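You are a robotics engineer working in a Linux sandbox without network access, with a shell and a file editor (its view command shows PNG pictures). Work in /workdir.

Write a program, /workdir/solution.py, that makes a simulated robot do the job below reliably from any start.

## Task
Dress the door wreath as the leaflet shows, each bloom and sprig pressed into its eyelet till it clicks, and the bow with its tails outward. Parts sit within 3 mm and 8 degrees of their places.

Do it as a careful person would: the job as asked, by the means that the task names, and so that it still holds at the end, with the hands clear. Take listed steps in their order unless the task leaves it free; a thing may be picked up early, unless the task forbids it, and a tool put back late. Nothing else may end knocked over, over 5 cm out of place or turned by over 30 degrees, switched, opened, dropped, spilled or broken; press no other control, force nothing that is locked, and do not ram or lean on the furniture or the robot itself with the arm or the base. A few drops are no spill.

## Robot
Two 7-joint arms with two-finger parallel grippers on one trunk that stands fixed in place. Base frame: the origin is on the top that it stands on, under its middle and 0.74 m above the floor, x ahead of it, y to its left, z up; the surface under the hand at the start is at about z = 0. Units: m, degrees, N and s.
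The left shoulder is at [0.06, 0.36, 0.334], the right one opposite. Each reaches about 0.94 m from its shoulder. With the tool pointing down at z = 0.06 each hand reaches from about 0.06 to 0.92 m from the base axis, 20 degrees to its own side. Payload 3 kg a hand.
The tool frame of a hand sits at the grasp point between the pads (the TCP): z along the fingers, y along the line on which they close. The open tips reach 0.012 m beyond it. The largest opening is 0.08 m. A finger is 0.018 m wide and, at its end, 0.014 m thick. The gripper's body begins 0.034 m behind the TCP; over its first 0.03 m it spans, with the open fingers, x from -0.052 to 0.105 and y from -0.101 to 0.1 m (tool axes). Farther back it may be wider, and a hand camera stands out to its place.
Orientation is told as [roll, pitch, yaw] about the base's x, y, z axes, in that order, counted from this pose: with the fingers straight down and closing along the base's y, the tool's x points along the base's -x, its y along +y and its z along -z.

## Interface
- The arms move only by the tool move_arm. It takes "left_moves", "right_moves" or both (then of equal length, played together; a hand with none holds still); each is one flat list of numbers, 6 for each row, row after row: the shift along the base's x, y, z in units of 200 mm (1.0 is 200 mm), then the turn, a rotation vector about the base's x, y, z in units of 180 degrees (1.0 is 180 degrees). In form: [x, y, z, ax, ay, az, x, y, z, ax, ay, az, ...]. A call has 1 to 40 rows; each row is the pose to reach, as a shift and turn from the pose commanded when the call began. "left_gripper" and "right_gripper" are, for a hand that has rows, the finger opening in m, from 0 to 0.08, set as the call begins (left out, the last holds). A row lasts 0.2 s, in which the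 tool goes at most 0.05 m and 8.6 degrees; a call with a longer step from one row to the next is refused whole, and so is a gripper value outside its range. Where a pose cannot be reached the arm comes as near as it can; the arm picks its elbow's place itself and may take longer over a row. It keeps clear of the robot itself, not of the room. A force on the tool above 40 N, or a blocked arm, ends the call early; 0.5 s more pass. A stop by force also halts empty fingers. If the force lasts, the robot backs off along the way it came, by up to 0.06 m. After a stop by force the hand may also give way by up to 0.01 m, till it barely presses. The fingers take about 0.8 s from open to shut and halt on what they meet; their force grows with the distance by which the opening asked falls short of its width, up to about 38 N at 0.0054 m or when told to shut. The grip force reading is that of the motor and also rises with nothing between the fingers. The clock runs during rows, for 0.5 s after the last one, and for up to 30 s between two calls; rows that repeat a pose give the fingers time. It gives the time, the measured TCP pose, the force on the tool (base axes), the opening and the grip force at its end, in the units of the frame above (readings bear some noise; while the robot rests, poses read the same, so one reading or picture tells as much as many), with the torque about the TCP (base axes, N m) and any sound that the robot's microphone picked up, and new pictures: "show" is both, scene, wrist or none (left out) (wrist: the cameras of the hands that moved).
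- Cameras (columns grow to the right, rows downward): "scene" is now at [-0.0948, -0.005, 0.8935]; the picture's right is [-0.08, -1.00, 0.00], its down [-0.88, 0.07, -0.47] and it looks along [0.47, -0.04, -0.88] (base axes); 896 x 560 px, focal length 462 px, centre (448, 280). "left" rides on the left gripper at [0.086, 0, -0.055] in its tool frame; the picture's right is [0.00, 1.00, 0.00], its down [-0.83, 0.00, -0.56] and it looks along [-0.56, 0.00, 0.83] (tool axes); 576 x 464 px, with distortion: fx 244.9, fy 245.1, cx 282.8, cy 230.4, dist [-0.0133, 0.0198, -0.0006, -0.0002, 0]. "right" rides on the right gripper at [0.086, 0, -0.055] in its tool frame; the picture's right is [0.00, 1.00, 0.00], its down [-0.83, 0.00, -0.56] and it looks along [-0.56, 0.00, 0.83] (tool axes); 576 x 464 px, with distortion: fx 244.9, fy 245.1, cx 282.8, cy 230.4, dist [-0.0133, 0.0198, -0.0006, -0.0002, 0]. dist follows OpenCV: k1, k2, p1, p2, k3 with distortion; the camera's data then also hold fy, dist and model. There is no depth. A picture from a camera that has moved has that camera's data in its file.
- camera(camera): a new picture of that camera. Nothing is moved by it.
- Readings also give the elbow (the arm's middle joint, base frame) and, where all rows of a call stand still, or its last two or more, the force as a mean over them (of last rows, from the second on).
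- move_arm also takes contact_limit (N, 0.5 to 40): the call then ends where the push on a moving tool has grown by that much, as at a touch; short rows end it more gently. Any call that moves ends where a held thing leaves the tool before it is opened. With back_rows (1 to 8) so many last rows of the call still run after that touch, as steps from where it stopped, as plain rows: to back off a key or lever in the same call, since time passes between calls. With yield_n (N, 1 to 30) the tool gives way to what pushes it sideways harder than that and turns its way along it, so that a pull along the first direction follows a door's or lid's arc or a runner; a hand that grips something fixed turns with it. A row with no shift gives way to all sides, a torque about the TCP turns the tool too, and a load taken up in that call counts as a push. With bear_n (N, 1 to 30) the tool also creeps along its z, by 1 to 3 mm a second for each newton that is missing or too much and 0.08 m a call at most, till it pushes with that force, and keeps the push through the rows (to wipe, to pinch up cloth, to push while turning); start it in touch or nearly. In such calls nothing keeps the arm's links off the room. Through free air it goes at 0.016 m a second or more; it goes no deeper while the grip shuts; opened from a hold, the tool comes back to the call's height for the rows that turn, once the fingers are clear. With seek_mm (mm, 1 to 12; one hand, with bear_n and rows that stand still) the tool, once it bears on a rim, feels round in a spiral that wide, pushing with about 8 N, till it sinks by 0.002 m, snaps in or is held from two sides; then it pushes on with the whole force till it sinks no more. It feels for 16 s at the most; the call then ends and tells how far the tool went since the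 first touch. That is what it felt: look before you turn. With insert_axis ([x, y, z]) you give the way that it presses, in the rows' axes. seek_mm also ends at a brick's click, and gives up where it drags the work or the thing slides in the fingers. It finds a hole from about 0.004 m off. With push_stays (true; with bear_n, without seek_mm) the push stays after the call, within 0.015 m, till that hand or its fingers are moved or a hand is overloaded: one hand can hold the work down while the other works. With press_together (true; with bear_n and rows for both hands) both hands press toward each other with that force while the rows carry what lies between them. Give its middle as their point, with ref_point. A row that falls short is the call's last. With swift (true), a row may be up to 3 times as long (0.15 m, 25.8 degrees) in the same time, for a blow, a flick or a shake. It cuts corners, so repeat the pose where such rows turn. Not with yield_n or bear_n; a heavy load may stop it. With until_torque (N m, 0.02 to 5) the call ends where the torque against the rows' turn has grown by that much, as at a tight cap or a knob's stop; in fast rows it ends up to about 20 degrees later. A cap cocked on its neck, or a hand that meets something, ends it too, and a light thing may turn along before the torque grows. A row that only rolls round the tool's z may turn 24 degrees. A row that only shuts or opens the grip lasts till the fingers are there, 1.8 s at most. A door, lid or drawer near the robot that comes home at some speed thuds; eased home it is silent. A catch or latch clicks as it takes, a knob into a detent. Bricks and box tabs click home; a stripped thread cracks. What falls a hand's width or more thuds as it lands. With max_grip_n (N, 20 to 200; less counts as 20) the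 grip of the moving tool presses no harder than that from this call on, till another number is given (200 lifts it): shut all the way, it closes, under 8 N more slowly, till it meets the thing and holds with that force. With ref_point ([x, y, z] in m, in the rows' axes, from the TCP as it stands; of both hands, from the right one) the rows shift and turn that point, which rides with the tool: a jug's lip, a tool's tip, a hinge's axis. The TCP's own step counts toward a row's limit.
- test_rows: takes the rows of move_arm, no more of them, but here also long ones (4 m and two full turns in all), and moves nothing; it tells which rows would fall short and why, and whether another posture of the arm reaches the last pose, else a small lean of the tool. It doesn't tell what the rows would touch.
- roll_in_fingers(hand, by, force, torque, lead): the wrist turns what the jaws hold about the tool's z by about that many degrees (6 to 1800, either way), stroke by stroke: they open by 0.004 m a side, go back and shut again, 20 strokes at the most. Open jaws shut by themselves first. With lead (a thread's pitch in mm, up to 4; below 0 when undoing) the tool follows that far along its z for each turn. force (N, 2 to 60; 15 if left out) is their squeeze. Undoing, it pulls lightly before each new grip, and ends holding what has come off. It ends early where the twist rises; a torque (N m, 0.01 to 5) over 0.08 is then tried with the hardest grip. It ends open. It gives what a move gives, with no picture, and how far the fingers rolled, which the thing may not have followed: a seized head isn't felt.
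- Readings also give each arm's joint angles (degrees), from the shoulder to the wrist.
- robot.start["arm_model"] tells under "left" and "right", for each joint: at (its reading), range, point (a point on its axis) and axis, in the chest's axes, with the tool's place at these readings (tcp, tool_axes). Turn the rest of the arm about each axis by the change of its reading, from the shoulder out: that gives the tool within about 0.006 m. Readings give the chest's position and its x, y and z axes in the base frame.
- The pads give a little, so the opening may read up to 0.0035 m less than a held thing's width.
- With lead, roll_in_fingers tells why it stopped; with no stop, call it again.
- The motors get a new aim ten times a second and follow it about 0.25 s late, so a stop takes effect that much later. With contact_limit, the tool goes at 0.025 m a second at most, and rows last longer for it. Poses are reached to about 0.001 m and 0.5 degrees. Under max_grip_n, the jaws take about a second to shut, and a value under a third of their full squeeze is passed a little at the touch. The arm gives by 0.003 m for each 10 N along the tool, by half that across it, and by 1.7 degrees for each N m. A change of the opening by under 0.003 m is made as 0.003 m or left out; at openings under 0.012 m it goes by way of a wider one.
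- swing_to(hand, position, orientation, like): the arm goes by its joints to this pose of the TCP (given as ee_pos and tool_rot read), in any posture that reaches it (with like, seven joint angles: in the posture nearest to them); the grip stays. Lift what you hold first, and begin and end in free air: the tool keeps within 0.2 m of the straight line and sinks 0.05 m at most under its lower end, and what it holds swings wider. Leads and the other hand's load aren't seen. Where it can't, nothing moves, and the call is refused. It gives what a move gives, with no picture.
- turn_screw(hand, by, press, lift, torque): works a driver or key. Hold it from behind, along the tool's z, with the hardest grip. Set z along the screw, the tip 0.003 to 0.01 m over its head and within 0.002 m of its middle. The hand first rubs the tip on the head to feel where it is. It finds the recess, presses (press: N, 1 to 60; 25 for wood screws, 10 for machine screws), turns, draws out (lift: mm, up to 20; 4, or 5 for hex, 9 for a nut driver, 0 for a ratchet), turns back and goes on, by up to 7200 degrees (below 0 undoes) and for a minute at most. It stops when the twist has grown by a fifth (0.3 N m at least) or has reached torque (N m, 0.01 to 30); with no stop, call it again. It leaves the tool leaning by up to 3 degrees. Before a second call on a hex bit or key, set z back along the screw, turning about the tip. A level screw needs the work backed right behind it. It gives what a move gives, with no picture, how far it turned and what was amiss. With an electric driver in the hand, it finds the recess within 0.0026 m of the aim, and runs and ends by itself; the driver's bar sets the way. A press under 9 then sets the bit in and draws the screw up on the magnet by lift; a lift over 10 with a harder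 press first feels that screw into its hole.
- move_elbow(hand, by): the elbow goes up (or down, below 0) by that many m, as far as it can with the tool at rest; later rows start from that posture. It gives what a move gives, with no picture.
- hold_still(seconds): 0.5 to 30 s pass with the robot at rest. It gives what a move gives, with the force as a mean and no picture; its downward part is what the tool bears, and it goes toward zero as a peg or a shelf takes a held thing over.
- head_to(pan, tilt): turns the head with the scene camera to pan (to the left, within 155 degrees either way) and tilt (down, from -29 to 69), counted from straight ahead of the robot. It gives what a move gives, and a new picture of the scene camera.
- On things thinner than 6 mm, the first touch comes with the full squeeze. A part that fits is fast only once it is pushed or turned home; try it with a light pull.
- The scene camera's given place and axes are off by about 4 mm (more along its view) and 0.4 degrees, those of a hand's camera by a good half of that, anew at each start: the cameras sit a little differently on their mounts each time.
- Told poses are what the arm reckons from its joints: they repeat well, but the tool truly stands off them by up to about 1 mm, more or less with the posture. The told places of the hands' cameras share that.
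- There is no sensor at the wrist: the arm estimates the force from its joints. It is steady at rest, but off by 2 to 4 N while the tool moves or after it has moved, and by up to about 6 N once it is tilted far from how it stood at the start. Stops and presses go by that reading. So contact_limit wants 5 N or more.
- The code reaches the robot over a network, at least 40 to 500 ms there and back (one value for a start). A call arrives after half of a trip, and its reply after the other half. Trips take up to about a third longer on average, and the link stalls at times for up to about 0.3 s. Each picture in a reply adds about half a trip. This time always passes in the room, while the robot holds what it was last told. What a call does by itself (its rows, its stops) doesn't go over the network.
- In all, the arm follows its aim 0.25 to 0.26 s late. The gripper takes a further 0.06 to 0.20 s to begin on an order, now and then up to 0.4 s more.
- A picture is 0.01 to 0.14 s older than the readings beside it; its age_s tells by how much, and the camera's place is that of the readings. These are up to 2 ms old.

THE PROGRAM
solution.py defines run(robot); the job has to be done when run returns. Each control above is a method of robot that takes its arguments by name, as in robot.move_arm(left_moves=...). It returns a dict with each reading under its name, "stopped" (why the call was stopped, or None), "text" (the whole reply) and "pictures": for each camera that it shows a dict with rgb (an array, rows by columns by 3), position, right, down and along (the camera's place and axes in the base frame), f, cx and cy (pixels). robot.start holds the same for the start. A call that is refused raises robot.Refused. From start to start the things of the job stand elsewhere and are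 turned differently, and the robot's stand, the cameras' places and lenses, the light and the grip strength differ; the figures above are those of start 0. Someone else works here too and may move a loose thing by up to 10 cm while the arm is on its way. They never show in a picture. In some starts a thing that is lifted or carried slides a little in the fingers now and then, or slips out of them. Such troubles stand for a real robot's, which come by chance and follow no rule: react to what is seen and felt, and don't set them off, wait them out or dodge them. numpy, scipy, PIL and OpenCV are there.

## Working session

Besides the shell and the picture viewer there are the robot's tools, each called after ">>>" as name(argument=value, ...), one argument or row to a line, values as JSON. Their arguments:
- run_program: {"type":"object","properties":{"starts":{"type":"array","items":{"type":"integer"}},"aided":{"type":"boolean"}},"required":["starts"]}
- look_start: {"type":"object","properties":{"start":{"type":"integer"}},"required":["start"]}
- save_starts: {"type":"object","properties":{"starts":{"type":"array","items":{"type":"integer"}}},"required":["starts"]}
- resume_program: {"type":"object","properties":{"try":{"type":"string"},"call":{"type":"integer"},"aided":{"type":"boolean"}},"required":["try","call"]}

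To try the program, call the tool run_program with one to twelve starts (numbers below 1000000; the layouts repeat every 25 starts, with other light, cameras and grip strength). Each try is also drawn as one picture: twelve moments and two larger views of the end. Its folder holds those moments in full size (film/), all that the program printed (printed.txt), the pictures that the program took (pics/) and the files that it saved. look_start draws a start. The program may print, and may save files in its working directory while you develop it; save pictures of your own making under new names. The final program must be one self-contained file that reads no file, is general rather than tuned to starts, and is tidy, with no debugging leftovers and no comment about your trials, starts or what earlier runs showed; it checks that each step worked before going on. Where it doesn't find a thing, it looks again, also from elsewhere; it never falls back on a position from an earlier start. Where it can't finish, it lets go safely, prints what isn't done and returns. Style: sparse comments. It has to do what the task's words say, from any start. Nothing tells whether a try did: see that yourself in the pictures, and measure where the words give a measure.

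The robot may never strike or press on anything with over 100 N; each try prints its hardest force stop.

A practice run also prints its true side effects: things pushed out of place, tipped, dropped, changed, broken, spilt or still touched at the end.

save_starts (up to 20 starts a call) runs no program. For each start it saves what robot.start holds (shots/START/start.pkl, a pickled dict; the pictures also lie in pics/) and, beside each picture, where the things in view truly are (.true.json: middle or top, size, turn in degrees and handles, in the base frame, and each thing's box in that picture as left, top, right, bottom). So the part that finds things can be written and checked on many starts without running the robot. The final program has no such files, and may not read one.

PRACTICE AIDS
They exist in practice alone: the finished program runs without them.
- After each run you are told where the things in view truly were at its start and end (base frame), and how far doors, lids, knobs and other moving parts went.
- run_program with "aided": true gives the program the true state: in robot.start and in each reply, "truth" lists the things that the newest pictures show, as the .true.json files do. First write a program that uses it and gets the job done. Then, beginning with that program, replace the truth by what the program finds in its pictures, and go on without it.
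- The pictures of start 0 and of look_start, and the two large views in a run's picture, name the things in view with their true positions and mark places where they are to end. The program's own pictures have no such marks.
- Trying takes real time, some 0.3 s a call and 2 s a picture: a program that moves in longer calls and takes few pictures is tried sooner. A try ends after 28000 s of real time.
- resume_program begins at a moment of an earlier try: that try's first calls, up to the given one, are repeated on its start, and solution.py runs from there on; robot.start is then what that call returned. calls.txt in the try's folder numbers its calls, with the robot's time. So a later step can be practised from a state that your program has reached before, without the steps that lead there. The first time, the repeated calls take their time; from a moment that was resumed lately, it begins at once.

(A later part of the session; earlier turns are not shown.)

```bash
cd /workdir && cat src/x_dev.py dev.py L S ed.py m.py util.py build.py; nproc; free -g; ls runs | tail -20
```

```text
import pickle, time, traceback
np.set_printoptions(linewidth=200, suppress=True, precision=4)
class Spy:
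    def __init__(s, robot):
        s.r = robot; s.start = robot.start; s.Refused = robot.Refused; s.log = []; s.tag = ''; s.last = robot.start; s.n = 0
    def __getattr__(s, name):
        f = getattr(s.r, name)
        def call(**k):
            s.n += 1
            try:
                o = f(**k)
            except s.Refused as x:
                LOG('   #%d REFUSED' % s.n, name, x, np.round(k.get('like', 0))); raise
            ex = [l for l in o['text'].split('\n') if not l.startswith(('time', 'left_', 'right_', 'chest', 'head pan', 'left joints', 'right joints', 'every row'))]
            if ex and ex != ['heard: snap']: LOG('   #%d !' % s.n, name, [e[:150] for e in ex])
            if 'time' in o: s.last = o
            return o
        return call
LOGF = open('dev.txt', 'w')
def LOG(*a): print(*a, file=LOGF, flush=True)
REC = []
def mm(v): return np.round(np.asarray(v) * 1e3, 1)
def wrap(cls, name, after):
    f = getattr(cls, name)
    def g(self, *a, **k):
        t = time.process_time(); before = getattr(self, 'grip', None), getattr(getattr(self, 'world', 0), 'ring', None)
        try: out = f(self, *a, **k)
        except Setback as x:
            if not hasattr(x, 'told'): x.told = LOG('#%d t%.0f %s: Setback %s' % (self.robot.n, self.robot.last['time'], name, x))
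            raise
        s = after(self, out, before, *a)
        if s: LOG('#%d t%.0f %s (%.1fs) %s' % (self.robot.n, self.robot.last['time'], name, time.process_time() - t, s))
        return out
    setattr(cls, name, g)
def near_truth(J, p):
    T = [t for t in J.robot.last.get('truth', []) if not any(k in t['name'] for k in ('ring', 'board', 'leaflet'))]
    return min(T, key=lambda t: norm(t['centre'] - p)) if T else None
MID = {'bow': (0, .012, .0155), 'red rose': (0, 0, .0205), 'pink rose': (0, 0, .0205), 'sprig': (0, 0, .0185), 'pompom': (0, 0, .0185)}
def versus(J, part):
    c = carry(part.pose, [MID[part.kind]])[0]; t = near_truth(J, c)
    return 'tilt %.0f' % np.degrees(leaning(part.pose)) + (' /%d err %s' % (t['tilt'], mm(c - t['centre'])) if t and norm(c - t['centre']) < .03 else '')
_pic = Watcher.picture
def picture(self, camera, reply=None):
    p = _pic(self, camera, reply); o = reply or self.arms.reply
    p.id = len(REC); d = o['pictures'][camera]
    REC.append(dict(n=self.robot.n, camera=camera, data={**d, 'rgb': cv2.imencode('.png', d['rgb'])[1]}, pose=p.pose, wood=p.wood, range=cv2.imencode('.png', np.uint16(np.maximum(p.range, 0) * 1000))[1],
                    tool=self.arms.tool(camera) if camera in HANDS else None, width=self.arms.width(camera) if camera in HANDS else None, truth=o.get('truth'), notes=[]))
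    return p
Watcher.picture = picture
def a_measure(J, out, b, pictures, part):
    REC[pictures[-1].id]['notes'].append(('measure', part.kind, part.pose, [p.id for p in pictures]))
    return '%s %s at %s fits %s pic %d' % (part.kind, versus(J, part), mm(part.centre).astype(int), np.round(out, 2), pictures[-1].id)
def a_feel(J, out, b, picture):
    g, g0 = inverse(J.grip), inverse(b[0]); REC[picture.id]['notes'].append(('feel', J.held.kind, J.held.pose, J.arms.tool(J.hand) @ g0))
    return '%s tip moved %s core %s turn %.1f fit %.2f w %.1f pic %d' % (versus(J, J.held), mm((g - g0)[:3, 3]), mm(core(g) - core(g0)), np.degrees(np.arccos(min(1, g[:3, 2] @ g0[:3, 2]))), out, J.arms.width(J.hand) * 1e3, picture.id)
wrap(Job, 'measure', a_measure); wrap(Job, 'feel', a_feel)
wrap(Job, 'check_ring', lambda J, o, b, p, seat=0: 'n %s seat %d moved %s' % (o, seat, mm(carry(J.world.ring, SEATS)[seat, :2] - carry(b[1], SEATS)[seat, :2])))
wrap(Job, 'calibrate', lambda J, o, b: 'x %s px %.2f n %d' % (mm(o.x), np.median(np.abs(o.fun[12:])), len(o.fun) // 2 - 6))
wrap(Job, 'survey', lambda J, o, b: 'ring %s %.1f ' % (mm(J.world.ring[:2, 3]), np.degrees(heading(J.world.ring))) + ' '.join('%s%s' % (p.kind[:3], mm(p.centre[:2]).astype(int)) for p in J.world.parts if not on_board(J.world.boards, p.centre, -.012)) + ' n=%d' % len(J.world.parts))
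def lean_of(g): return np.degrees(np.arctan2(inverse(g)[0, 2], -inverse(g)[2, 2]))
wrap(Job, 'plan_grip', lambda J, o, b, part: '%s lean %.0f slant %.0f cost %.1f q %s' % (o.hand + ' ROUGH' * (not o.true), lean_of(o.grip), np.degrees(slant(o.stop.tool)), o.stop.cost, np.degrees(o.stop.joints).astype(int)))
wrap(Job, 'enter', lambda J, o, b, stop, seat: '%s seat %d depth %.1f cost %.1f slant %.0f' % (o, seat, J.depth() * 1e3, stop.cost, np.degrees(slant(stop.tool))))
wrap(Job, 'press', lambda J, o, b, seat: 'seat %d %s ==========' % (seat, SEAT_KINDS[seat]))
wrap(Job, 'fit_next', lambda *a: '')
wrap(Job, 'set_down', lambda J, o, b: 'at %s tilt %.0f' % (mm(J.world.parts[-1].centre), np.degrees(leaning(J.world.parts[-1].pose))))
_go = Arms.go
def go(self, hand, *goals, **k):
    a = self.aim[hand]; ok = _go(self, hand, *goals, **k)
    if k.get('contact_limit') in (7, 26, 6) or 'bear_n' in k or not ok:
        LOG('      go %s ok %s off %s F %s %s' % ({x: k[x] for x in ('contact_limit', 'seek_mm') if x in k}, ok, mm(self.tool(hand)[:3, 3] - (goals[-1] if goals else a)[:3, 3]), self.force(hand), 'snap' * ('snap' in self.reply['text'])))
    return ok
Arms.go = go
JOBS = []
wrap(Job, 'prepare', lambda J, o, b: JOBS.append(J))
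_run = run
def run(robot):
    r = Spy(robot)
    try: _run(r)
    except Exception: LOG(traceback.format_exc()); print(traceback.format_exc()[-600:])
    try:
        J = JOBS[0]; J.survey(); o = r.head_to(pan=0, tilt=65); rows = []
        ring = [t for t in o.get('truth', []) if 'ring' in t['name']]
        if ring:
            F = frame(np.array(ring[0]['centre']) * [1, 1, 0], J.world.ring[:3, :3]); S = carry(F, SEATS)
            for t in o['truth']:
                d = norm(S[:, :2] - t['centre'][:2], axis=1)
                if d.min() < .02: rows.append('%d:%s z%.0f t%d' % (d.argmin(), t['name'].split()[-1][:3], t['centre'][2] * 1e3, t['tilt']))
        LOG('FINAL', len(J.world.filled), ' '.join(sorted(rows, key=lambda r: int(r.split(':')[0]))))
    except Exception: LOG(traceback.format_exc())
    LOG('END t', r.last['time'], 'calls', r.n)
    pickle.dump(REC, open('rec.pkl', 'wb'))
from util import *
import glob
def load(*names):
    G={}
    for n in names: exec(compile(open(f'/workdir/src/{n}.py').read(),n,'exec'),G)
    return G
G=load('a_geom','b_space','c_arms',*[f[13:-3] for f in sorted(glob.glob('/workdir/src/[d-w]_*.py'))]); globals().update({k:v for k,v in G.items() if not k.startswith('__')})
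np.set_printoptions(linewidth=200, suppress=True, precision=4)
MOUNT = frame((0.0856, 0, -0.0548), [[0, -0.8267, -0.5626], [1, 0, 0], [0, -0.5626, 0.8267]])
def tool_of(o,h): return frame(o[h+'_ee_pos'],Rotation.from_euler('xyz',o[h+'_tool_rot'],degrees=True).as_matrix()@DOWN)
def pic(o,h,wood=None):
    p=o['pictures'][h]
    pose=frame(p['position'],np.stack([p['right'],p['down'],p['along']],1)) if h=='scene' else tool_of(o,h)@MOUNT
    cov=robot_covers({k:rad(o[k+'_joint angles']) for k in HANDS},{k:o[k+'_grip_width'] for k in HANDS},h)
    if h!='scene': cov+=finger_covers(tool_of(o,h),o[h+'_grip_width'])
    P=Picture(p,pose,cov,wood); P.rgb=p['rgb']; return P
def rgbat(p,pts): return cv2.remap(p.rgb,p.pixels(pts).astype(np.float32),None,cv2.INTER_LINEAR)
def survey(L): return {'scene':pic(L[0][1],'scene'),'left':pic(L[1][1],'left'),'right':pic(L[1][1],'right')}
def truths(L):
    s={}
    for _,o in L:
        for t in o.get('truth',[]): s[tuple(t['centre'])]=t
    return list(s.values())
def u8(x,s=255): 
    x=np.clip(np.nan_to_num(x)*s,0,255).astype(np.uint8); return x if x.ndim==3 else np.dstack([x]*3)
def kind_of(t,p):
    n=t['name']
    if 'rose' not in n: return [k for k in ('bow','sprig','pompom') if k in n][0]
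    g=np.arange(-8,9)*.001; T=p.sample(np.array(t['centre'])+g[None,:,None]*p.pose[:3,0]*1.6+g[:,None,None]*p.pose[:3,1]*1.6)[0]
    return 'red rose' if np.nanpercentile(hue(T),70)>1.45 else 'pink rose'
def show(p,s,pose,n=130):
    steps=(np.arange(-s.half,s.half)+.5)/s.focal
    pts=s.eye+s.axes[:,2]+steps[None,:,None]*s.axes[:,0]+steps[:,None,None]*s.axes[:,1]
    im=rgbat(p,pts).astype(float); im=u8((im/im.max())**.8)
    im=cv2.resize(im,(n,n),interpolation=cv2.INTER_CUBIC); D=cv2.resize(s.draw(pose),(n,n)); E=cv2.resize(u8(s.seen*s.known+.3*(1-s.known)),(n,n))
    for c,col in enumerate([(255,255,0),(0,255,255),(255,255,255)]):
        cs,_=cv2.findContours((D[...,c]>.5).astype(np.uint8),cv2.RETR_LIST,cv2.CHAIN_APPROX_NONE)
        cv2.drawContours(im,cs,-1,col,1); cv2.drawContours(E,cs,-1,col,1)
    return im,E
def recs(d): return pickle.load(open(d+'/rec.pkl','rb'))
def repic(r):
    data={**r['data'],'rgb':cv2.imdecode(r['data']['rgb'],1)}
    P=Picture(data,r['pose'],[],r['wood']); P.rgb=data['rgb']
    if 'range' in r: P.range=cv2.imdecode(r['range'],-1).astype(np.float32)/1000
    elif r['tool'] is not None: P.cover(finger_covers(r['tool'],r['width']))
    return P
def R(n,s=None): return glob.glob('/workdir/runs/%03d_start%s'%(n,'*' if s is None else s))[0]
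def overlay(r,n=200,note=-1,which=2):
    p=repic(r); nt=r['notes'][note]; s=Sight(p,nt[1],core(nt[which]),.062 if nt[1]=='bow' else .044,(),.00045 if nt[0]=='feel' else .0007)
    return list(show(p,s,nt[which],n))
def masked(r,w=420):
    p=repic(r); im=p.rgb.copy(); im[p.range<8]=im[p.range<8]*.5+np.array([0,0,110]); return cv2.resize(im,(w,int(w*im.shape[0]/im.shape[1])),interpolation=cv2.INTER_AREA)
def at(rs,n): return [i for i,r in enumerate(rs) if r['n']==n]
#!/bin/bash
# L run start [from-line-regex]
grep -v "^  File\|^        \|stopped in row\|^    [a-z~^]" /workdir/runs/$(printf %03d $1)_start$2/dev.txt | cut -c1-${W:-170}
#!/bin/bash
for d in $(ls -d /workdir/runs/$(printf %03d $1)_start* | sort -V); do echo "== ${d##*/} $(grep -c ===== $d/dev.txt) seated; seeks $(grep -c "go {'seek" $d/dev.txt); downs $(grep -c 'set_down (' $d/dev.txt); refused $(grep -c REFUSED $d/dev.txt); $(grep END $d/dev.txt)"; grep "Setback\|Error\|left the tool\|thud" $d/dev.txt | cut -c1-130 | head -${2:-8}; done
def sub(f,a,b):
    f='/workdir/src/'+f+'.py'; s=open(f).read(); assert s.count(a)==1,(f,a,s.count(a)); open(f,'w').write(s.replace(a,b))
def between(f,a,b,new):
    f='/workdir/src/'+f+'.py'; s=open(f).read(); assert s.count(a)==1,(a,s.count(a)); i=s.index(a); j=s.index(b,i+1) if b else len(s); open(f,'w').write(s[:i]+new+s[j:])
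import runpy,sys,time,os,pickle,glob
from mock import Mock
from util import log
os.chdir('/tmp')
for n in map(int,sys.argv[1:]):
  G=runpy.run_path('/workdir/solution.py'); t=time.time()
  L=log(glob.glob(f'/workdir/runs/01[67]_start{n}')[0]); T={tuple(t['centre']):t for _,o in L for t in o['truth']}.values()
  m=Mock(G,n); J=G['Job'](G['Spy'](m)); np=G['np']
  o=dict(L[1][1]); o['pictures']={**o['pictures'],**L[0][1]['pictures']}; m.o=o; J.arms.reply=o
  J.rest={h:J.arms.joints(h) for h in G['HANDS']}; J.arms.aim={h:J.arms.tool(h) for h in G['HANDS']}
  J.survey()
  fits=[f for f in pickle.load(open('/workdir/fits.pkl','rb')) if f[0].endswith('start%d'%n)]
  W=J.world
  for kind in G['ORDER']:
    for part in sorted([p for p in W.parts if p.kind==kind],key=lambda p:not G['on_board'](W.boards,p.centre,-.012)):
      f=[f for f in fits if np.linalg.norm(G['core'](f[3])-part.centre)<.03 and (f[1]['tilt']>10 or kind=='bow')]
      ob=G['on_board'](W.boards,part.centre,-.012)
      if ob and kind!='bow': W.parts.remove(part); W.filled.add(W.free(kind)[0]); continue
      tr=min(T,key=lambda t:np.linalg.norm(t['centre']-part.centre)); c=np.array(tr['centre']) if np.linalg.norm(tr['centre']-part.centre)<.03 else part.centre
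      part.pose=f[0][3] if f else G['stance'](c*[1,1,0]+[0,0,.025+.006*ob],0,0,np.pi/2*(kind=='bow'))
      if f and kind=='pompom': part.pose=G['stance'](c*[1,1,0]+[0,0,.018],np.radians(49),np.arctan2(f[0][3][1,2],f[0][3][0,2]))
      if not ob: part.pose[2,3]-=G['carry'](part.pose,G['OUTLINE'][kind])[:,2].min()
      part.place(part.pose); t0=time.time()
      s='%d %s %s r%.3f tilt %.0f: '%(n,kind,np.round(part.centre[:2],3),np.hypot(part.centre[0]-.06,abs(part.centre[1])-.36),np.degrees(G['leaning'](part.pose)))
      try:
        pg=J.plan_grip(part); hand,grip,stop=pg.hand,pg.grip,pg.stop; s+='ROUGH '*(not pg.true)+'%s lean %.0f slant %.0f cost %.1f %.1fs'%(hand,G['lean_of'](grip),np.degrees(G['slant'](stop.tool)),stop.cost,time.time()-t0)
        J.travel(hand,stop.joints); J.held,J.grip=part,grip; W.parts.remove(part)
        pl=pg.true and J.plan_seat(hand,kind,grip)
        if pl: J.travel(hand,pl[0].joints); W.filled.add(pl[1]); s+=' seat %.1f'%pl[0].cost
        else:
            m.o[hand+'_grip_width']=.035; J.arms.reply=m.o; J.lift=lambda:0; J.set_down(); W.parts.remove(part); W.filled.add(W.free(kind)[0]); s+=' down %s tilt %.0f'%(np.round(part.centre[:2],2),np.degrees(G['leaning'](part.pose)))
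        J.held=None
      except G['Setback'] as x:
        s+=' !!! %s'%x; J.held=None; W.filled.add(W.free(kind)[0])
        if part in W.parts: W.parts.remove(part)
      print(s,'%.1fs'%(time.time()-t0),flush=True)
import pickle, json, numpy as np, cv2
def st(n): return pickle.load(open(f'/workdir/shots/{n}/start.pkl','rb'))
def tru(n,c='scene'): return json.load(open(f'/workdir/shots/{n}/pics/000_{c}.true.json'))['things']
def sv(name,rgb,s=1):
    if s!=1: rgb=cv2.resize(rgb,None,fx=s,fy=s,interpolation=cv2.INTER_CUBIC)
    cv2.imwrite('/workdir/v/'+name+'.png',rgb[...,::-1] if rgb.ndim==3 else rgb)
def proj(p,P):
    P=np.atleast_2d(np.asarray(P,float))-np.asarray(p['position'])
    x=P@np.asarray(p['right']);y=P@np.asarray(p['down']);z=P@np.asarray(p['along'])
    x=x/z;y=y/z
    if 'dist' in p:
        k1,k2,p1,p2,k3=p['dist'];r=x*x+y*y;s=1+k1*r+k2*r*r+k3*r**3
        x,y=x*s+2*p1*x*y+p2*(r+2*x*x),y*s+p1*(r+2*y*y)+2*p2*x*y
    return np.stack([p['f']*x+p['cx'],p.get('fy',p['f'])*y+p['cy']],1)
def top(p,x0,x1,y0,y1,z=0.0,res=0.001):
    X,Y=np.meshgrid(np.arange(x1,x0,-res),np.arange(y1,y0,-res),indexing='ij')
    uv=proj(p,np.stack([X.ravel(),Y.ravel(),np.full(X.size,z)],1)).astype(np.float32).reshape(X.shape+(2,))
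    return cv2.remap(p['rgb'],uv[...,0],uv[...,1],cv2.INTER_CUBIC)
import glob
def rundir(n): return glob.glob(f'/workdir/runs/{n:03d}_*')
def log(d): return pickle.load(open(d+'/log.pkl','rb'))
def grid(ims,c):
    h=max(i.shape[0] for i in ims); w=max(i.shape[1] for i in ims)
    ims=[np.pad(i,((0,h-i.shape[0]),(0,w-i.shape[1]),(0,0))) for i in ims]
    while len(ims)%c: ims.append(np.zeros_like(ims[0]))
    return np.vstack([np.hstack(ims[i:i+c]) for i in range(0,len(ims),c)])
def lab(im,t,s=0.6):
    im=np.ascontiguousarray(im).copy(); cv2.putText(im,str(t),(4,int(26*s)+2),0,s,(255,255,0),2 if s>0.5 else 1); return im
def datasets(): return sorted(glob.glob('/workdir/runs/01[67]_*'),key=lambda d:int(d.split('start')[1]))
def views(d):
    out={}
    for t,o in log(d):
        if isinstance(t,tuple): out.setdefault(tuple(t[1]['centre']),(t[1],[]))[1].append(o)
    return list(out.values())
def crop(p,P,r=0.04,n=150):
    u=proj(p,P)[0];s=p['f']*r/((np.array(P)-p['position'])@p['along'])
    M=np.array([[2*s/n,0,u[0]-s],[0,2*s/n,u[1]-s]])
    return cv2.warpAffine(p['rgb'],M,(n,n),flags=cv2.INTER_CUBIC|cv2.WARP_INVERSE_MAP)
import sys,glob
fs=sorted(glob.glob('/workdir/src/[a-w]_*.py'))+['/workdir/src/'+f+'.py' for f in sys.argv[1:]]
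open('/workdir/solution.py','w').write(''.join(open(f).read() for f in fs))
2
               total        used        free      shared  buff/cache   available
Mem:               3           0           3           0           0           3
Swap:              0           0           0
021_start13
021_start2
022_start13
023_start13
024_start12
024_start33
024_start7
024_start8
025_start0
025_start1
025_start10
025_start11
025_start2
025_start3
025_start4
025_start5
025_start6
025_start7
025_start8
025_start9
```

```bash
cd /workdir && ./S 025 2>&1 | cut -c1-220 | head -150
```

```text
== 021_start2 12 seated; seeks 2; downs 0; refused 0; END t 565.6 calls 322
  insert: Setback the right arm refused its way
   #322 ! swing_to ['heard: thud', 'stopped (right hand): the held thing left the tool; the commanded pose is now the measured one
  set_down: Setback the right arm was stopped on its way
    raise Setback('the %s arm refused its way' % space.hand)
<run_path>.Setback: the right arm refused its way
    raise Setback('the %s arm was stopped on its way' % hand)
<run_path>.Setback: the right arm was stopped on its way
== 021_start13 5 seated; seeks 2; downs 2; refused 0; END t 462.9 calls 227
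  plan_grip: Setback the sprig is out of reach
  insert: Setback the left arm refused its way
  set_down: Setback the left arm refused its way
    raise Setback('the %s arm refused its way' % space.hand)
<run_path>.Setback: the left arm refused its way
    raise Setback('the %s arm refused its way' % space.hand)
<run_path>.Setback: the left arm refused its way
```

```bash
cd /workdir && ./S 25 14 2>&1 | cut -c1-150
```

```text
== 025_start0 15 seated; seeks 1; downs 5; refused 3; END t 1658.6 calls 828
   #61 ! swing_to ['heard: thud', 'stopped (left hand): the held thing left the tool; the commanded pose is now the measured one']
#61 t140 set_down: Setback the left arm was stopped on its way
#76 t174 plan_grip: Setback the sprig is out of reach
#258 t532 fit_next: Setback the red rose is not where it was seen
   #294 ! swing_to ['stopped (left hand): the held thing left the tool; the commanded pose is now the measured one']
#294 t598 enter: Setback the left arm was stopped on its way
#347 t696 fit_next: Setback no red rose in sight
#387 t774 fit_next: Setback the red rose is not where it was seen
#393 t783 fit_next: Setback no red rose in sight
#430 t859 fit_next: Setback the red rose is not where it was seen
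#439 t874 fit_next: Setback no red rose in sight
#468 t944 fit_next: Setback the red rose is not where it was seen
#476 t957 fit_next: Setback no red rose in sight
#563 t1113 fit_next: Setback the pink rose is not where it was seen
== 025_start1 17 seated; seeks 2; downs 0; refused 5; END t 693.4 calls 391
== 025_start2 17 seated; seeks 0; downs 8; refused 7; END t 1162.6 calls 659
#220 t381 measure: Setback the pompom is not where it was seen
#295 t515 enter: Setback the ring is not where it was
   #299 ! swing_to ['stopped (right hand): the held thing left the tool; the commanded pose is now the measured one']
#299 t524 set_down: Setback the right arm was stopped on its way
   #410 ! move_arm ['stopped in row 4 (right hand): the held thing left the tool; the commanded pose is now the measured one']
#415 t737 set_down: Setback the pompom is not in the fingers
#534 t956 enter: Setback the ring is not where it was
== 025_start3 17 seated; seeks 1; downs 6; refused 1; END t 969.8 calls 531
#227 t411 enter: Setback the pompom has turned in the fingers
#376 t699 fit_next: Setback the pompom does not go in
== 025_start4 13 seated; seeks 2; downs 0; refused 1; END t 981.2 calls 536
   #63 ! move_arm ['stopped in row 4 (right hand): the held thing left the tool; the commanded pose is now the measured one']
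#63 t132 fit_next: Setback the sprig is not in the fingers
#273 t462 fit_next: Setback the pompom is not in the fingers
#290 t499 measure: Setback the pompom is not where it was seen
#302 t521 measure: Setback the pompom is not where it was seen
#315 t546 measure: Setback the pompom is not where it was seen
#326 t568 measure: Setback the pompom is not where it was seen
#337 t591 measure: Setback the pompom is not where it was seen
#349 t614 measure: Setback the pompom is not where it was seen
#359 t635 measure: Setback the pink rose is not where it was seen
#426 t746 fit_next: Setback no pink rose in sight
#458 t814 measure: Setback the pink rose is not where it was seen
#466 t827 fit_next: Setback no pink rose in sight
#494 t891 measure: Setback the pink rose is not where it was seen
== 025_start5 12 seated; seeks 1; downs 37; refused 9; END t 3064.2 calls 1465
#83 t192 plan_grip: Setback the sprig is out of reach
#150 t325 press: Setback the sprig did not click
#228 t490 plan_grip: Setback the sprig is out of reach
#235 t503 fit_next: Setback no sprig in sight
#260 t567 fit_next: Setback no sprig in sight
#288 t633 survey: Setback no clear way for the right arm
#325 t728 plan_grip: Setback the sprig is out of reach
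#339 t762 plan_grip: Setback the sprig is out of reach
#350 t790 plan_grip: Setback the sprig is out of reach
#448 t981 fit_next: Setback the pompom is not where it was seen
#465 t1016 fit_next: Setback the pompom is not in the fingers
#481 t1053 measure: Setback the pompom is not where it was seen
#496 t1086 measure: Setback the pompom is not where it was seen
#510 t1117 measure: Setback the pompom is not where it was seen
== 025_start6 16 seated; seeks 1; downs 6; refused 8; END t 1090.8 calls 528
#126 t273 fit_next: Setback the bow does not go in
#148 t325 set_down: Setback no clear way for the right arm
#149 t333 set_down: Setback no clear way for the right arm
#150 t340 set_down: Setback no clear way for the right arm
#151 t348 set_down: Setback no clear way for the right arm
#152 t356 set_down: Setback no clear way for the right arm
#153 t364 set_down: Setback no clear way for the right arm
#160 t386 fit_next: Setback the right hand touched something beside the sprig
== 025_start7 17 seated; seeks 3; downs 0; refused 3; END t 709.8 calls 394
== 025_start8 17 seated; seeks 2; downs 0; refused 4; END t 667.5 calls 384
== 025_start9 14 seated; seeks 1; downs 48; refused 3; END t 2749.7 calls 1497
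#266 t458 plan_grip: Setback the pompom is out of reach
   #344 ! swing_to ['stopped (left hand): the held thing left the tool; the commanded pose is now the measured one']
#344 t597 set_down: Setback the left arm was stopped on its way
#405 t718 enter: Setback the ring is not where it was
   #433 ! move_arm ['stopped in row 4 (left hand): the held thing left the tool; the commanded pose is now the measured one']
#433 t768 fit_next: Setback the pompom is not in the fingers
#538 t960 fit_next: Setback the pompom does not go in
#643 t1154 fit_next: Setback the pompom does not go in
#731 t1340 press: Setback the pompom did not click
#740 t1359 fit_next: Setback the pompom is not where it was seen
#803 t1460 enter: Setback the ring is not where it was
#932 t1686 fit_next: Setback the pink rose does not go in
   #1020 ! swing_to ['stopped (left hand): the held thing left the tool; the commanded pose is now the measured one']
#1020 t1848 set_down: Setback the left arm was stopped on its way
== 025_start10 17 seated; seeks 3; downs 0; refused 7; END t 664.9 calls 391
== 025_start11 16 seated; seeks 5; downs 19; refused 17; END t 1964.4 calls 1066
#180 t344 fit_next: Setback the sprig does not go in
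#187 t353 fit_next: Setback no clear way for the right arm
#345 t632 fit_next: Setback the sprig does not go in
   #412 ! swing_to ['stops so far: 1, the hardest at 40 N', 'stopped (right hand): the held thing left the tool; the commanded pos
#412 t758 set_down: Setback the right arm was stopped on its way
   #484 ! move_arm ['stops so far: 1, the hardest at 40 N', 'stopped in row 4 (right hand): the held thing left the tool; the comm
#484 t899 set_down: Setback the sprig is not in the fingers
   #661 ! move_arm ['stops so far: 1, the hardest at 40 N', 'stopped in row 5 (right hand): the held thing left the tool; the comm
#661 t1219 set_down: Setback the red rose is not in the fingers
   #682 ! swing_to ['stops so far: 1, the hardest at 40 N', 'stopped (right hand): the held thing left the tool; the commanded pos
#682 t1260 set_down: Setback the right arm was stopped on its way
   #709 ! move_arm ['stops so far: 1, the hardest at 40 N', 'stopped in row 5 (right hand): the held thing left the tool; the comm
#718 t1330 fit_next: Setback the red rose is not where it was seen
#830 t1531 measure: Setback the pompom is not where it was seen
```

```bash
cd /workdir && ./L 25 0 | grep -v "check_ring\|      go" | sed -n '1,200p' | awk '{print}' | cut -c1-160 | sed -n '8,45p'; echo ...; ./L 25 0 | grep -v "check_ring\|      go" | awk '/^#2[5-9][0-9] |^#3[0-5][0-9] |   #2[5-9]/' | cut -c1-160
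```

```text
#36 t90 feel (0.1s) tilt 0 tip moved [ 0. -0. -0.] core [-0.  0. -0.] turn 0.0 fit 0.85 w 70.0 pic 15
#37 t92 feel (0.1s) tilt 0 tip moved [ 0.  -0.   0.1] core [ 0.  -0.   0.1] turn 0.0 fit 0.83 w 70.0 pic 16
#40 t97 enter (0.3s) True seat 0 depth 6.8 cost 2.2 slant 10
#45 t104 press (0.1s) seat 0 bow ==========
#52 t119 measure (0.4s) sprig tilt 151 /150 err [ 0.2 -0.   0.2] at [ 264 -419   12] fits [0.92 0.9 ] pic 19
#52 t119 plan_grip (0.5s) left lean -110 slant 43 cost 25.6 q [ 66  55   9  75  53  30 100]
#54 t127 measure (0.5s) sprig tilt 151 /150 err [ 0.4 -0.   0.4] at [ 264 -419   12] fits [0.92 0.9  0.9 ] pic 20
#56 t129 measure (0.7s) sprig tilt 151 /150 err [0.4 0.  0.6] at [ 264 -419   12] fits [0.92 0.9  0.9  0.89] pic 21
#60 t136 feel (0.1s) tilt 151 /150 err [0.9 0.  1. ] tip moved [-0.   0.3  0.1] core [0.  0.2 0.1] turn 0.3 fit 0.90 w 34.0 pic 22
   #61 ! swing_to ['heard: thud', 'stopped (left hand): the held thing left the tool; the commanded pose is now the measured one']
#61 t140 set_down: Setback the left arm was stopped on its way
#67 t150 survey (3.4s) ring [327.3  11.1] 179.4 red[164 270] pin[ 188 -302] spr[340 464] spr[ 518 -232] pom[ 178 -222] n=16
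#76 t174 measure (0.4s) sprig tilt 156 /150 err [-0.9 -0.9  1.4] at [ 523 -237   13] fits [0.9  0.89] pic 27
#76 t174 plan_grip: Setback the sprig is out of reach
#84 t188 survey (3.2s) ring [327.3  11.1] 179.4 red[164 270] pin[ 188 -302] spr[340 464] spr[ 523 -237] pom[ 178 -222] n=16
#90 t206 measure (0.4s) sprig tilt 145 /150 err [ 0.6  0.  -0.7] at [342 464  12] fits [0.84 0.9 ] pic 32
#90 t206 plan_grip (0.6s) right lean -110 slant 35 cost 23.6 q [  52   72   30   57  -25   22 -194]
#92 t210 measure (0.5s) sprig tilt 147 /150 err [ 0.8 -0.1 -0.3] at [342 464  12] fits [0.83 0.9  0.9 ] pic 33
#94 t212 measure (0.6s) sprig tilt 148 /150 err [ 0.7 -0.1 -0.2] at [342 464  12] fits [0.83 0.9  0.9  0.89] pic 34
#98 t220 feel (0.0s) tilt 148 /150 err [ 1.1 -0.4 -0.2] tip moved [-0.   0.7  0. ] core [0.  0.2 0.1] turn 1.1 fit 0.91 w 33.3 pic 35
#107 t237 set_down (1.2s) at [ 420.6 -473.6   18.1] tilt 80
#111 t249 measure (0.4s) sprig tilt 149 /150 err [ 0.9 -1.  -0.5] at [ 400 -478   12] fits [0.89 0.91] pic 38
#111 t249 plan_grip (0.5s) right lean 120 slant 29 cost 22.9 q [ -16    1    0  159  104   18 -142]
#114 t256 measure (0.6s) sprig tilt 147 /150 err [ 1.1  0.2 -0.8] at [ 400 -478   11] fits [0.89 0.9  0.82] pic 39
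#116 t258 measure (0.7s) sprig tilt 149 /150 err [ 1.1  0.3 -0.8] at [ 401 -478   11] fits [0.9  0.9  0.83 0.71] pic 40
#120 t266 feel (0.1s) tilt 149 /150 err [ 0.7 -0.2 -0.6] tip moved [-0.1  0.4 -1.1] core [-0.  -0.1 -1.1] turn 1.0 fit 0.83 w 33.7 pic 41
#128 t282 set_down (0.5s) at [ 420.8 -474.7   18.9] tilt 70
#133 t292 measure (0.4s) sprig tilt 53 /53 err [ 0.9 -0.3 -0.4] at [ 427 -476   16] fits [0.84 0.81] pic 44
#133 t292 plan_grip (0.6s) right lean -15 slant 38 cost 4.4 q [ 87  58 -72 161 143  37 100]
#138 t305 measure (0.5s) sprig tilt 53 /53 err [ 0.8 -0.1 -0.4] at [ 427 -476   16] fits [0.84 0.82 0.82] pic 45
#140 t307 measure (0.7s) sprig tilt 53 /53 err [ 0.9 -0.1 -0.6] at [ 427 -476   16] fits [0.84 0.82 0.82 0.84] pic 46
#144 t314 feel (0.1s) tilt 53 /53 err [0.5 0.3 0.1] tip moved [-0.1  0.1 -0.2] core [-0.  -0.1 -0.2] turn 0.4 fit 0.85 w 34.0 pic 47
#148 t326 feel (0.1s) tilt 0 /0 err [0.4 0.2 0.6] tip moved [-0.  -0.  -0.1] core [-0.   0.  -0.1] turn 0.1 fit 0.83 w 34.0 pic 48
#149 t327 feel (0.1s) tilt 0 /0 err [-0.3  1.   0.3] tip moved [-0.1 -0.   0.2] core [-0.  -0.1  0.2] turn 0.3 fit 0.78 w 34.0 pic 49
#151 t330 enter (1.2s) True seat 1 depth 3.1 cost 2.5 slant 15
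#156 t336 press (0.1s) seat 1 sprig ==========
#156 t336 plan_grip (0.9s) right lean -5 slant 5 cost 2.1 q [ 28  -2 -11 166   2  11 -15]
#158 t342 measure (0.0s) sprig tilt 0 /0 err [ 1.   0.5 -0.5] at [ 403 -253   31] fits [0.82] pic 51
...
#251 t520 enter (0.5s) True seat 10 depth 2.9 cost 2.0 slant 15
#256 t528 press (0.1s) seat 10 sprig ==========
#258 t532 fit_next: Setback the red rose is not where it was seen
#264 t540 survey (3.0s) ring [327.1  10.4] 179.5 pin[ 188 -302] pin[164 272] pom[ 178 -222] n=11
#264 t540 plan_grip (0.9s) left lean -10 slant 10 cost 1.5 q [ 53  30   3 113   2  26 -21]
#268 t554 measure (0.0s) red rose tilt 0 at [ 403 -182   31] fits [0.94] pic 87
#270 t556 measure (0.1s) red rose tilt 0 at [ 403 -182   31] fits [0.95 0.94] pic 88
#274 t563 feel (0.0s) tilt 0 tip moved [-0.  -0.3  0.2] core [-0.  -0.3  0.2] turn 0.1 fit 0.94 w 34.0 pic 89
#276 t568 feel (0.1s) tilt 0 tip moved [ 0.  -0.2 -0. ] core [-0.  -0.1 -0. ] turn 0.3 fit 0.94 w 34.0 pic 90
#277 t569 feel (0.0s) tilt 0 tip moved [-0.   0.1  0. ] core [-0.  -0.1  0. ] turn 0.4 fit 0.93 w 34.0 pic 91
#279 t572 enter (0.2s) True seat 3 depth 2.1 cost 1.3 slant 10
#284 t579 press (0.1s) seat 3 red rose ==========
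#284 t579 plan_grip (0.7s) left lean -10 slant 10 cost 1.9 q [ -8  -4   8 170  10   3 -10]
#287 t587 measure (0.0s) red rose tilt 0 /0 err [ 1.2  0.2 -0.4] at [404 371  31] fits [0.94] pic 93
#289 t589 measure (0.0s) red rose tilt 0 /0 err [ 0.9  0.4 -0.5] at [403 371  31] fits [0.94 0.94] pic 94
#293 t595 feel (0.1s) tilt 0 /0 err [ 0.9  0.3 -0. ] tip moved [-0.1 -0.4  0.1] core [-0.  -0.4  0.1] turn 0.1 fit 0.93 w 35.0 pic 95
   #294 ! swing_to ['stopped (left hand): the held thing left the tool; the commanded pose is now the measured one']
#294 t598 enter: Setback the left arm was stopped on its way
#302 t609 survey (3.0s) ring [327.    9.7] 179.6 pin[ 188 -302] pin[164 272] pom[ 178 -222] n=10
#307 t624 measure (0.4s) red rose tilt 64 /74 err [ 0.9  0.6 -0.2] at [390 304  35] fits [0.91 0.92] pic 100
#307 t624 plan_grip (0.5s) left lean -25 slant 40 cost 3.7 q [ 13   3 -18 153  44  54  34]
#311 t637 measure (0.6s) red rose tilt 71 /74 err [ 0.8 -0.  -0. ] at [390 304  35] fits [0.9  0.92 0.89] pic 101
#313 t639 measure (0.7s) red rose tilt 73 /74 err [ 0.8 -0.1 -0.1] at [390 304  35] fits [0.89 0.91 0.89 0.89] pic 102
#317 t646 feel (0.0s) tilt 73 /75 err [ 0.8 -0.1 -0. ] tip moved [0.  0.  0.1] core [-0.   0.3  0.1] turn 0.7 fit 0.92 w 34.3 pic 103
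#320 t653 feel (0.1s) tilt 0 /2 err [ 0.2 -1.   0.3] tip moved [ 0.  -0.1  0.2] core [-0.  -0.   0.2] turn 0.3 fit 0.92 w 34.3 pic 104
#321 t654 feel (0.1s) tilt 0 /2 err [ 0.6 -0.7 -0.1] tip moved [ 0.  -0.1 -0.1] core [-0.   0.  -0.1] turn 0.3 fit 0.91 w 34.3 pic 105
#323 t657 enter (0.5s) True seat 15 depth 3.2 cost 1.6 slant 25
#328 t664 press (0.1s) seat 15 red rose ==========
#328 t664 plan_grip (1.6s) left lean -10 slant 10 cost 1.9 q [  28   36   46  113  -42   54 -200]
#330 t671 measure (0.0s) red rose tilt 0 /0 err [ 0.6  0.2 -0.5] at [ 259 -180   31] fits [0.94] pic 107
#332 t673 measure (0.1s) red rose tilt 0 /0 err [ 0.4  0.2 -0.5] at [ 259 -180   31] fits [0.94 0.92] pic 108
#336 t680 feel (0.1s) tilt 1 /1 err [ 0.5 -0.4 -0.5] tip moved [-0.   0.6  0. ] core [-0.   0.3  0. ] turn 0.8 fit 0.93 w 35.0 pic 109
#339 t685 feel (0.1s) tilt 1 /0 err [ 0.7 -0.2  0.3] tip moved [0.  0.5 0. ] core [-0.   0.1  0. ] turn 1.0 fit 0.92 w 35.0 pic 110
#340 t686 feel (0.1s) tilt 1 /1 err [ 0.2 -0.6  0.1] tip moved [-0.  -0.2  0. ] core [-0.  0.  0.] turn 0.4 fit 0.91 w 35.0 pic 111
#342 t689 enter (0.5s) True seat 4 depth 3.6 cost 1.6 slant 10
#347 t696 press (0.1s) seat 4 red rose ==========
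#347 t696 fit_next: Setback no red rose in sight
```

```bash
cd /workdir && ./L 25 6 | grep -v "check_ring" | cut -c1-170 | head -70
```

```text
#7 t11 survey (3.0s) ring [ 349.1 -177.7] 173.2 bow[516 156] red[206 168] pin[ 188 -524] pom[86 60] pom[ 168 -454] n=17
#22 t54 calibrate (2.3s) x [ 1.9  1.8 -2.4 -3.1  5.   1.6  0.1  1.3  3.5 -6.7 -3.4 -1.1  2.1 -3.1 -9.7] px 0.27 n 95
#26 t65 measure (1.3s) bow tilt 56 /56 err [0.1 1.1 0. ] at [532 156  15] fits [0.88 0.91] pic 11
#26 t65 plan_grip (0.1s) right lean 65 slant 9 cost 11.7 q [ 48  42   0  91 -13  44 -96]
#28 t70 measure (1.7s) bow tilt 56 /56 err [0.2 1.1 0.2] at [532 156  15] fits [0.89 0.91 0.92] pic 12
#30 t74 measure (2.4s) bow tilt 56 /56 err [0.2 1.1 0.4] at [532 156  15] fits [0.88 0.91 0.92 0.92] pic 13
#34 t83 feel (0.1s) tilt 56 /57 err [0.3 1.  0.8] tip moved [ 0.   0.1 -0.2] core [-0.  -0.1 -0.3] turn 0.5 fit 0.95 w 70.2 pic 14
      go {'contact_limit': 6} ok False off [0.6 0.7 2.5] F [0.4 0.5 2.3] 
#42 t99 set_down (0.4s) at [ 340.6 -177.3   17.6] tilt 50
#46 t107 measure (1.3s) bow tilt 83 /86 err [ 0.2  0.7 -1.1] at [ 331 -178   12] fits [0.87 0.78] pic 17
#46 t107 plan_grip (0.1s) left lean -35 slant 48 cost 7.5 q [ 81  30 -10 118 -73  41 -44]
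#50 t119 measure (1.6s) bow tilt 85 /86 err [-0.1  0.4 -0.9] at [ 331 -178   12] fits [0.88 0.77 0.49] pic 18
#52 t122 measure (2.2s) bow tilt 85 /86 err [-0.2  0.2 -0.7] at [ 331 -178   12] fits [0.88 0.76 0.51 0.55] pic 19
#56 t132 feel (0.1s) tilt 86 /87 err [ 0.4 -0.8 -0.5] tip moved [ 0.1  0.1 -0.2] core [ 0.   0.1 -0.1] turn 0.2 fit 0.60 w 70.2 pic 20
      go {'contact_limit': 6} ok False off [ 0.4 -0.3  1.4] F [ 0.2 -0.2  1. ] 
#63 t145 set_down (0.2s) at [440.4 321.7  16.4] tilt 50
#67 t153 measure (1.4s) bow tilt 87 /90 err [-0.  -0.2 -0.1] at [441 312  12] fits [0.84 0.78] pic 23
#67 t153 plan_grip (0.1s) left lean -35 slant 52 cost 7.3 q [ 39  18 -15 138 -41  63 -24]
#70 t162 measure (1.9s) bow tilt 88 /90 err [ 0.1 -0.4 -0.1] at [441 312  12] fits [0.84 0.78 0.54] pic 24
#72 t165 measure (2.4s) bow tilt 89 /90 err [ 0.2 -0.5 -0.1] at [441 312  12] fits [0.84 0.78 0.55 0.58] pic 25
#76 t175 feel (0.1s) tilt 89 /90 err [ 0.5 -0.2 -0.2] tip moved [0.1 0.9 0. ] core [0.  0.6 0.1] turn 0.8 fit 0.60 w 70.2 pic 26
      go {'contact_limit': 6} ok False off [ 0.2 -0.3  1.8] F [-0.4  0.7  0.2] 
#84 t189 set_down (0.3s) at [440.2 341.7  16.8] tilt 50
#88 t197 measure (1.1s) bow tilt 90 /90 err [ 1.2 -0.1 -0.4] at [444 333  11] fits [0.87 0.68] pic 29
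#88 t197 plan_grip (0.1s) left lean -40 slant 50 cost 8.0 q [ 22  20  -4 133 -31  69 -21]
#91 t205 measure (1.5s) bow tilt 88 /90 err [ 1.1  0.1 -0.4] at [444 333  11] fits [0.87 0.67 0.54] pic 30
#93 t208 measure (2.2s) bow tilt 87 /90 err [ 1.1  0.2 -0.4] at [445 333  12] fits [0.87 0.66 0.54 0.61] pic 31
#97 t218 feel (0.1s) tilt 87 /90 err [ 1.2  0.8 -1.2] tip moved [-0.   1.1  0.2] core [0.  1.  0.1] turn 0.4 fit 0.62 w 70.2 pic 32
      go {'contact_limit': 6} ok False off [-0.   0.1  1.1] F [1.1 0.4 1.6] 
#105 t231 set_down (0.3s) at [440.  342.1  16.3] tilt 50
#109 t239 measure (1.1s) bow tilt 90 /90 err [ 1.   1.1 -0.1] at [448 345  11] fits [0.91 0.68] pic 35
#109 t239 plan_grip (0.1s) left lean -40 slant 50 cost 7.9 q [ -5  25   1 123  12  79   8]
#112 t246 measure (1.6s) bow tilt 89 /90 err [ 0.9  1.1 -0.2] at [448 345  12] fits [0.91 0.68 0.54] pic 36
#114 t249 measure (2.5s) bow tilt 88 /90 err [ 0.8  1.2 -0.3] at [448 345  12] fits [0.9  0.68 0.54 0.61] pic 37
#118 t259 feel (0.1s) tilt 88 /90 err [ 0.1  1.6 -0.4] tip moved [-0.2  0.6  0.2] core [0.  0.6 0.1] turn 0.6 fit 0.61 w 70.2 pic 38
      go {'contact_limit': 6} ok True off [0.2 0.2 1.8] F [-0.4  0.1  4. ] 
#126 t273 set_down (0.3s) at [440.2 342.2  17. ] tilt 50
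#126 t273 fit_next: Setback the bow does not go in
#131 t281 survey (2.9s) ring [ 347.4 -174.4] 172.7 bow[440 342] red[206 168] pin[ 188 -524] pom[86 60] pom[ 168 -454] n=17
#139 t302 measure (1.2s) bow tilt 79 /79 err [ 0.2  0.6 -0.3] at [443 337  12] fits [0.87 0.7 ] pic 44
#139 t302 plan_grip (0.1s) right lean -30 slant 49 cost 5.7 q [43 59 17 71 47 43 75]
#142 t312 measure (1.8s) bow tilt 80 /79 err [ 0.2  0.5 -0.4] at [443 337  12] fits [0.87 0.69 0.49] pic 45
#144 t315 measure (2.3s) bow tilt 81 /79 err [ 0.2  0.6 -0.4] at [443 338  12] fits [0.87 0.68 0.48 0.54] pic 46
#148 t325 feel (0.1s) tilt 82 /79 err [-0.1  0.6 -1.4] tip moved [0.2 0.5 0.4] core [0.  0.2 0.5] turn 0.8 fit 0.53 w 70.2 pic 47
#148 t325 set_down: Setback no clear way for the right arm
#149 t333 set_down: Setback no clear way for the right arm
#150 t340 set_down: Setback no clear way for the right arm
#151 t348 set_down: Setback no clear way for the right arm
#152 t356 set_down: Setback no clear way for the right arm
#153 t364 set_down: Setback no clear way for the right arm
#153 t364 plan_grip (1.2s) right lean -5 slant 5 cost 2.1 q [  1  -2 -17 165  -2  11   1]
#157 t382 measure (0.0s) sprig tilt 0 /0 err [ 1.2  0.1 -0.5] at [ 412 -459   31] fits [0.82] pic 48
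#159 t385 measure (0.1s) sprig tilt 0 /0 err [ 1.2  0.1 -0.5] at [ 412 -459   31] fits [0.82 0.71] pic 49
      go {'contact_limit': 8} ok False off [-0.  -0.1 34.7] F [ 1.7 -0.4  3.6] 
#160 t386 fit_next: Setback the right hand touched something beside the sprig
      go {'contact_limit': 6} ok False off [0.4 0.  1.3] F [-0.3  1.6  1.1] 
#169 t405 set_down (0.5s) at [ 300.4 -658.    24.4] tilt 1
#174 t418 survey (3.6s) ring [ 347.4 -174.4] 172.7 bow[ 308 -636] red[206 168] pin[ 188 -524] pom[86 60] pom[ 180 -458] n=17
#174 t418 plan_grip (1.9s) left lean -5 slant 5 cost 2.2 q [ 62  65  16  48 -21  67  93]
#178 t435 measure (0.0s) sprig tilt 0 /0 err [ 0.2  0.8 -0.5] at [ 343 -384   31] fits [0.82] pic 54
#180 t437 measure (0.0s) sprig tilt 0 /0 err [ 0.2  0.9 -0.4] at [ 343 -384   31] fits [0.82 0.81] pic 55
#184 t444 feel (0.0s) tilt 0 /0 err [0.4 0.3 0.8] tip moved [-0.   0.2 -0.4] core [-0.   0.2 -0.4] turn 0.1 fit 0.86 w 33.0 pic 56
#187 t451 feel (0.1s) tilt 0 /1 err [-0.   0.   0.8] tip moved [-0.   0.   0.1] core [-0.   0.1  0.1] turn 0.2 fit 0.87 w 33.0 pic 57
#188 t452 feel (0.0s) tilt 0 /1 err [0.6 0.3 0.9] tip moved [-0.   0.1  0. ] core [-0. -0.  0.] turn 0.3 fit 0.88 w 33.0 pic 58
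      go {'contact_limit': 7} ok True off [ 0.3 -0.4  1.6] F [-0.4  1.9  4. ] 
#190 t455 enter (0.6s) True seat 2 depth 2.9 cost 1.7 slant 5
      go {'contact_limit': 26} ok False off [0.  0.1 7.4] F [-1.   0.   1.3] snap
#195 t463 press (0.1s) seat 2 sprig ==========
#195 t463 plan_grip (1.1s) left lean -5 slant 5 cost 2.2 q [  13   -6   23  166   17   23 -144]
#197 t472 measure (0.0s) sprig tilt 0 /0 err [ 0.   0.1 -0.5] at [329 172  31] fits [0.82] pic 60
```

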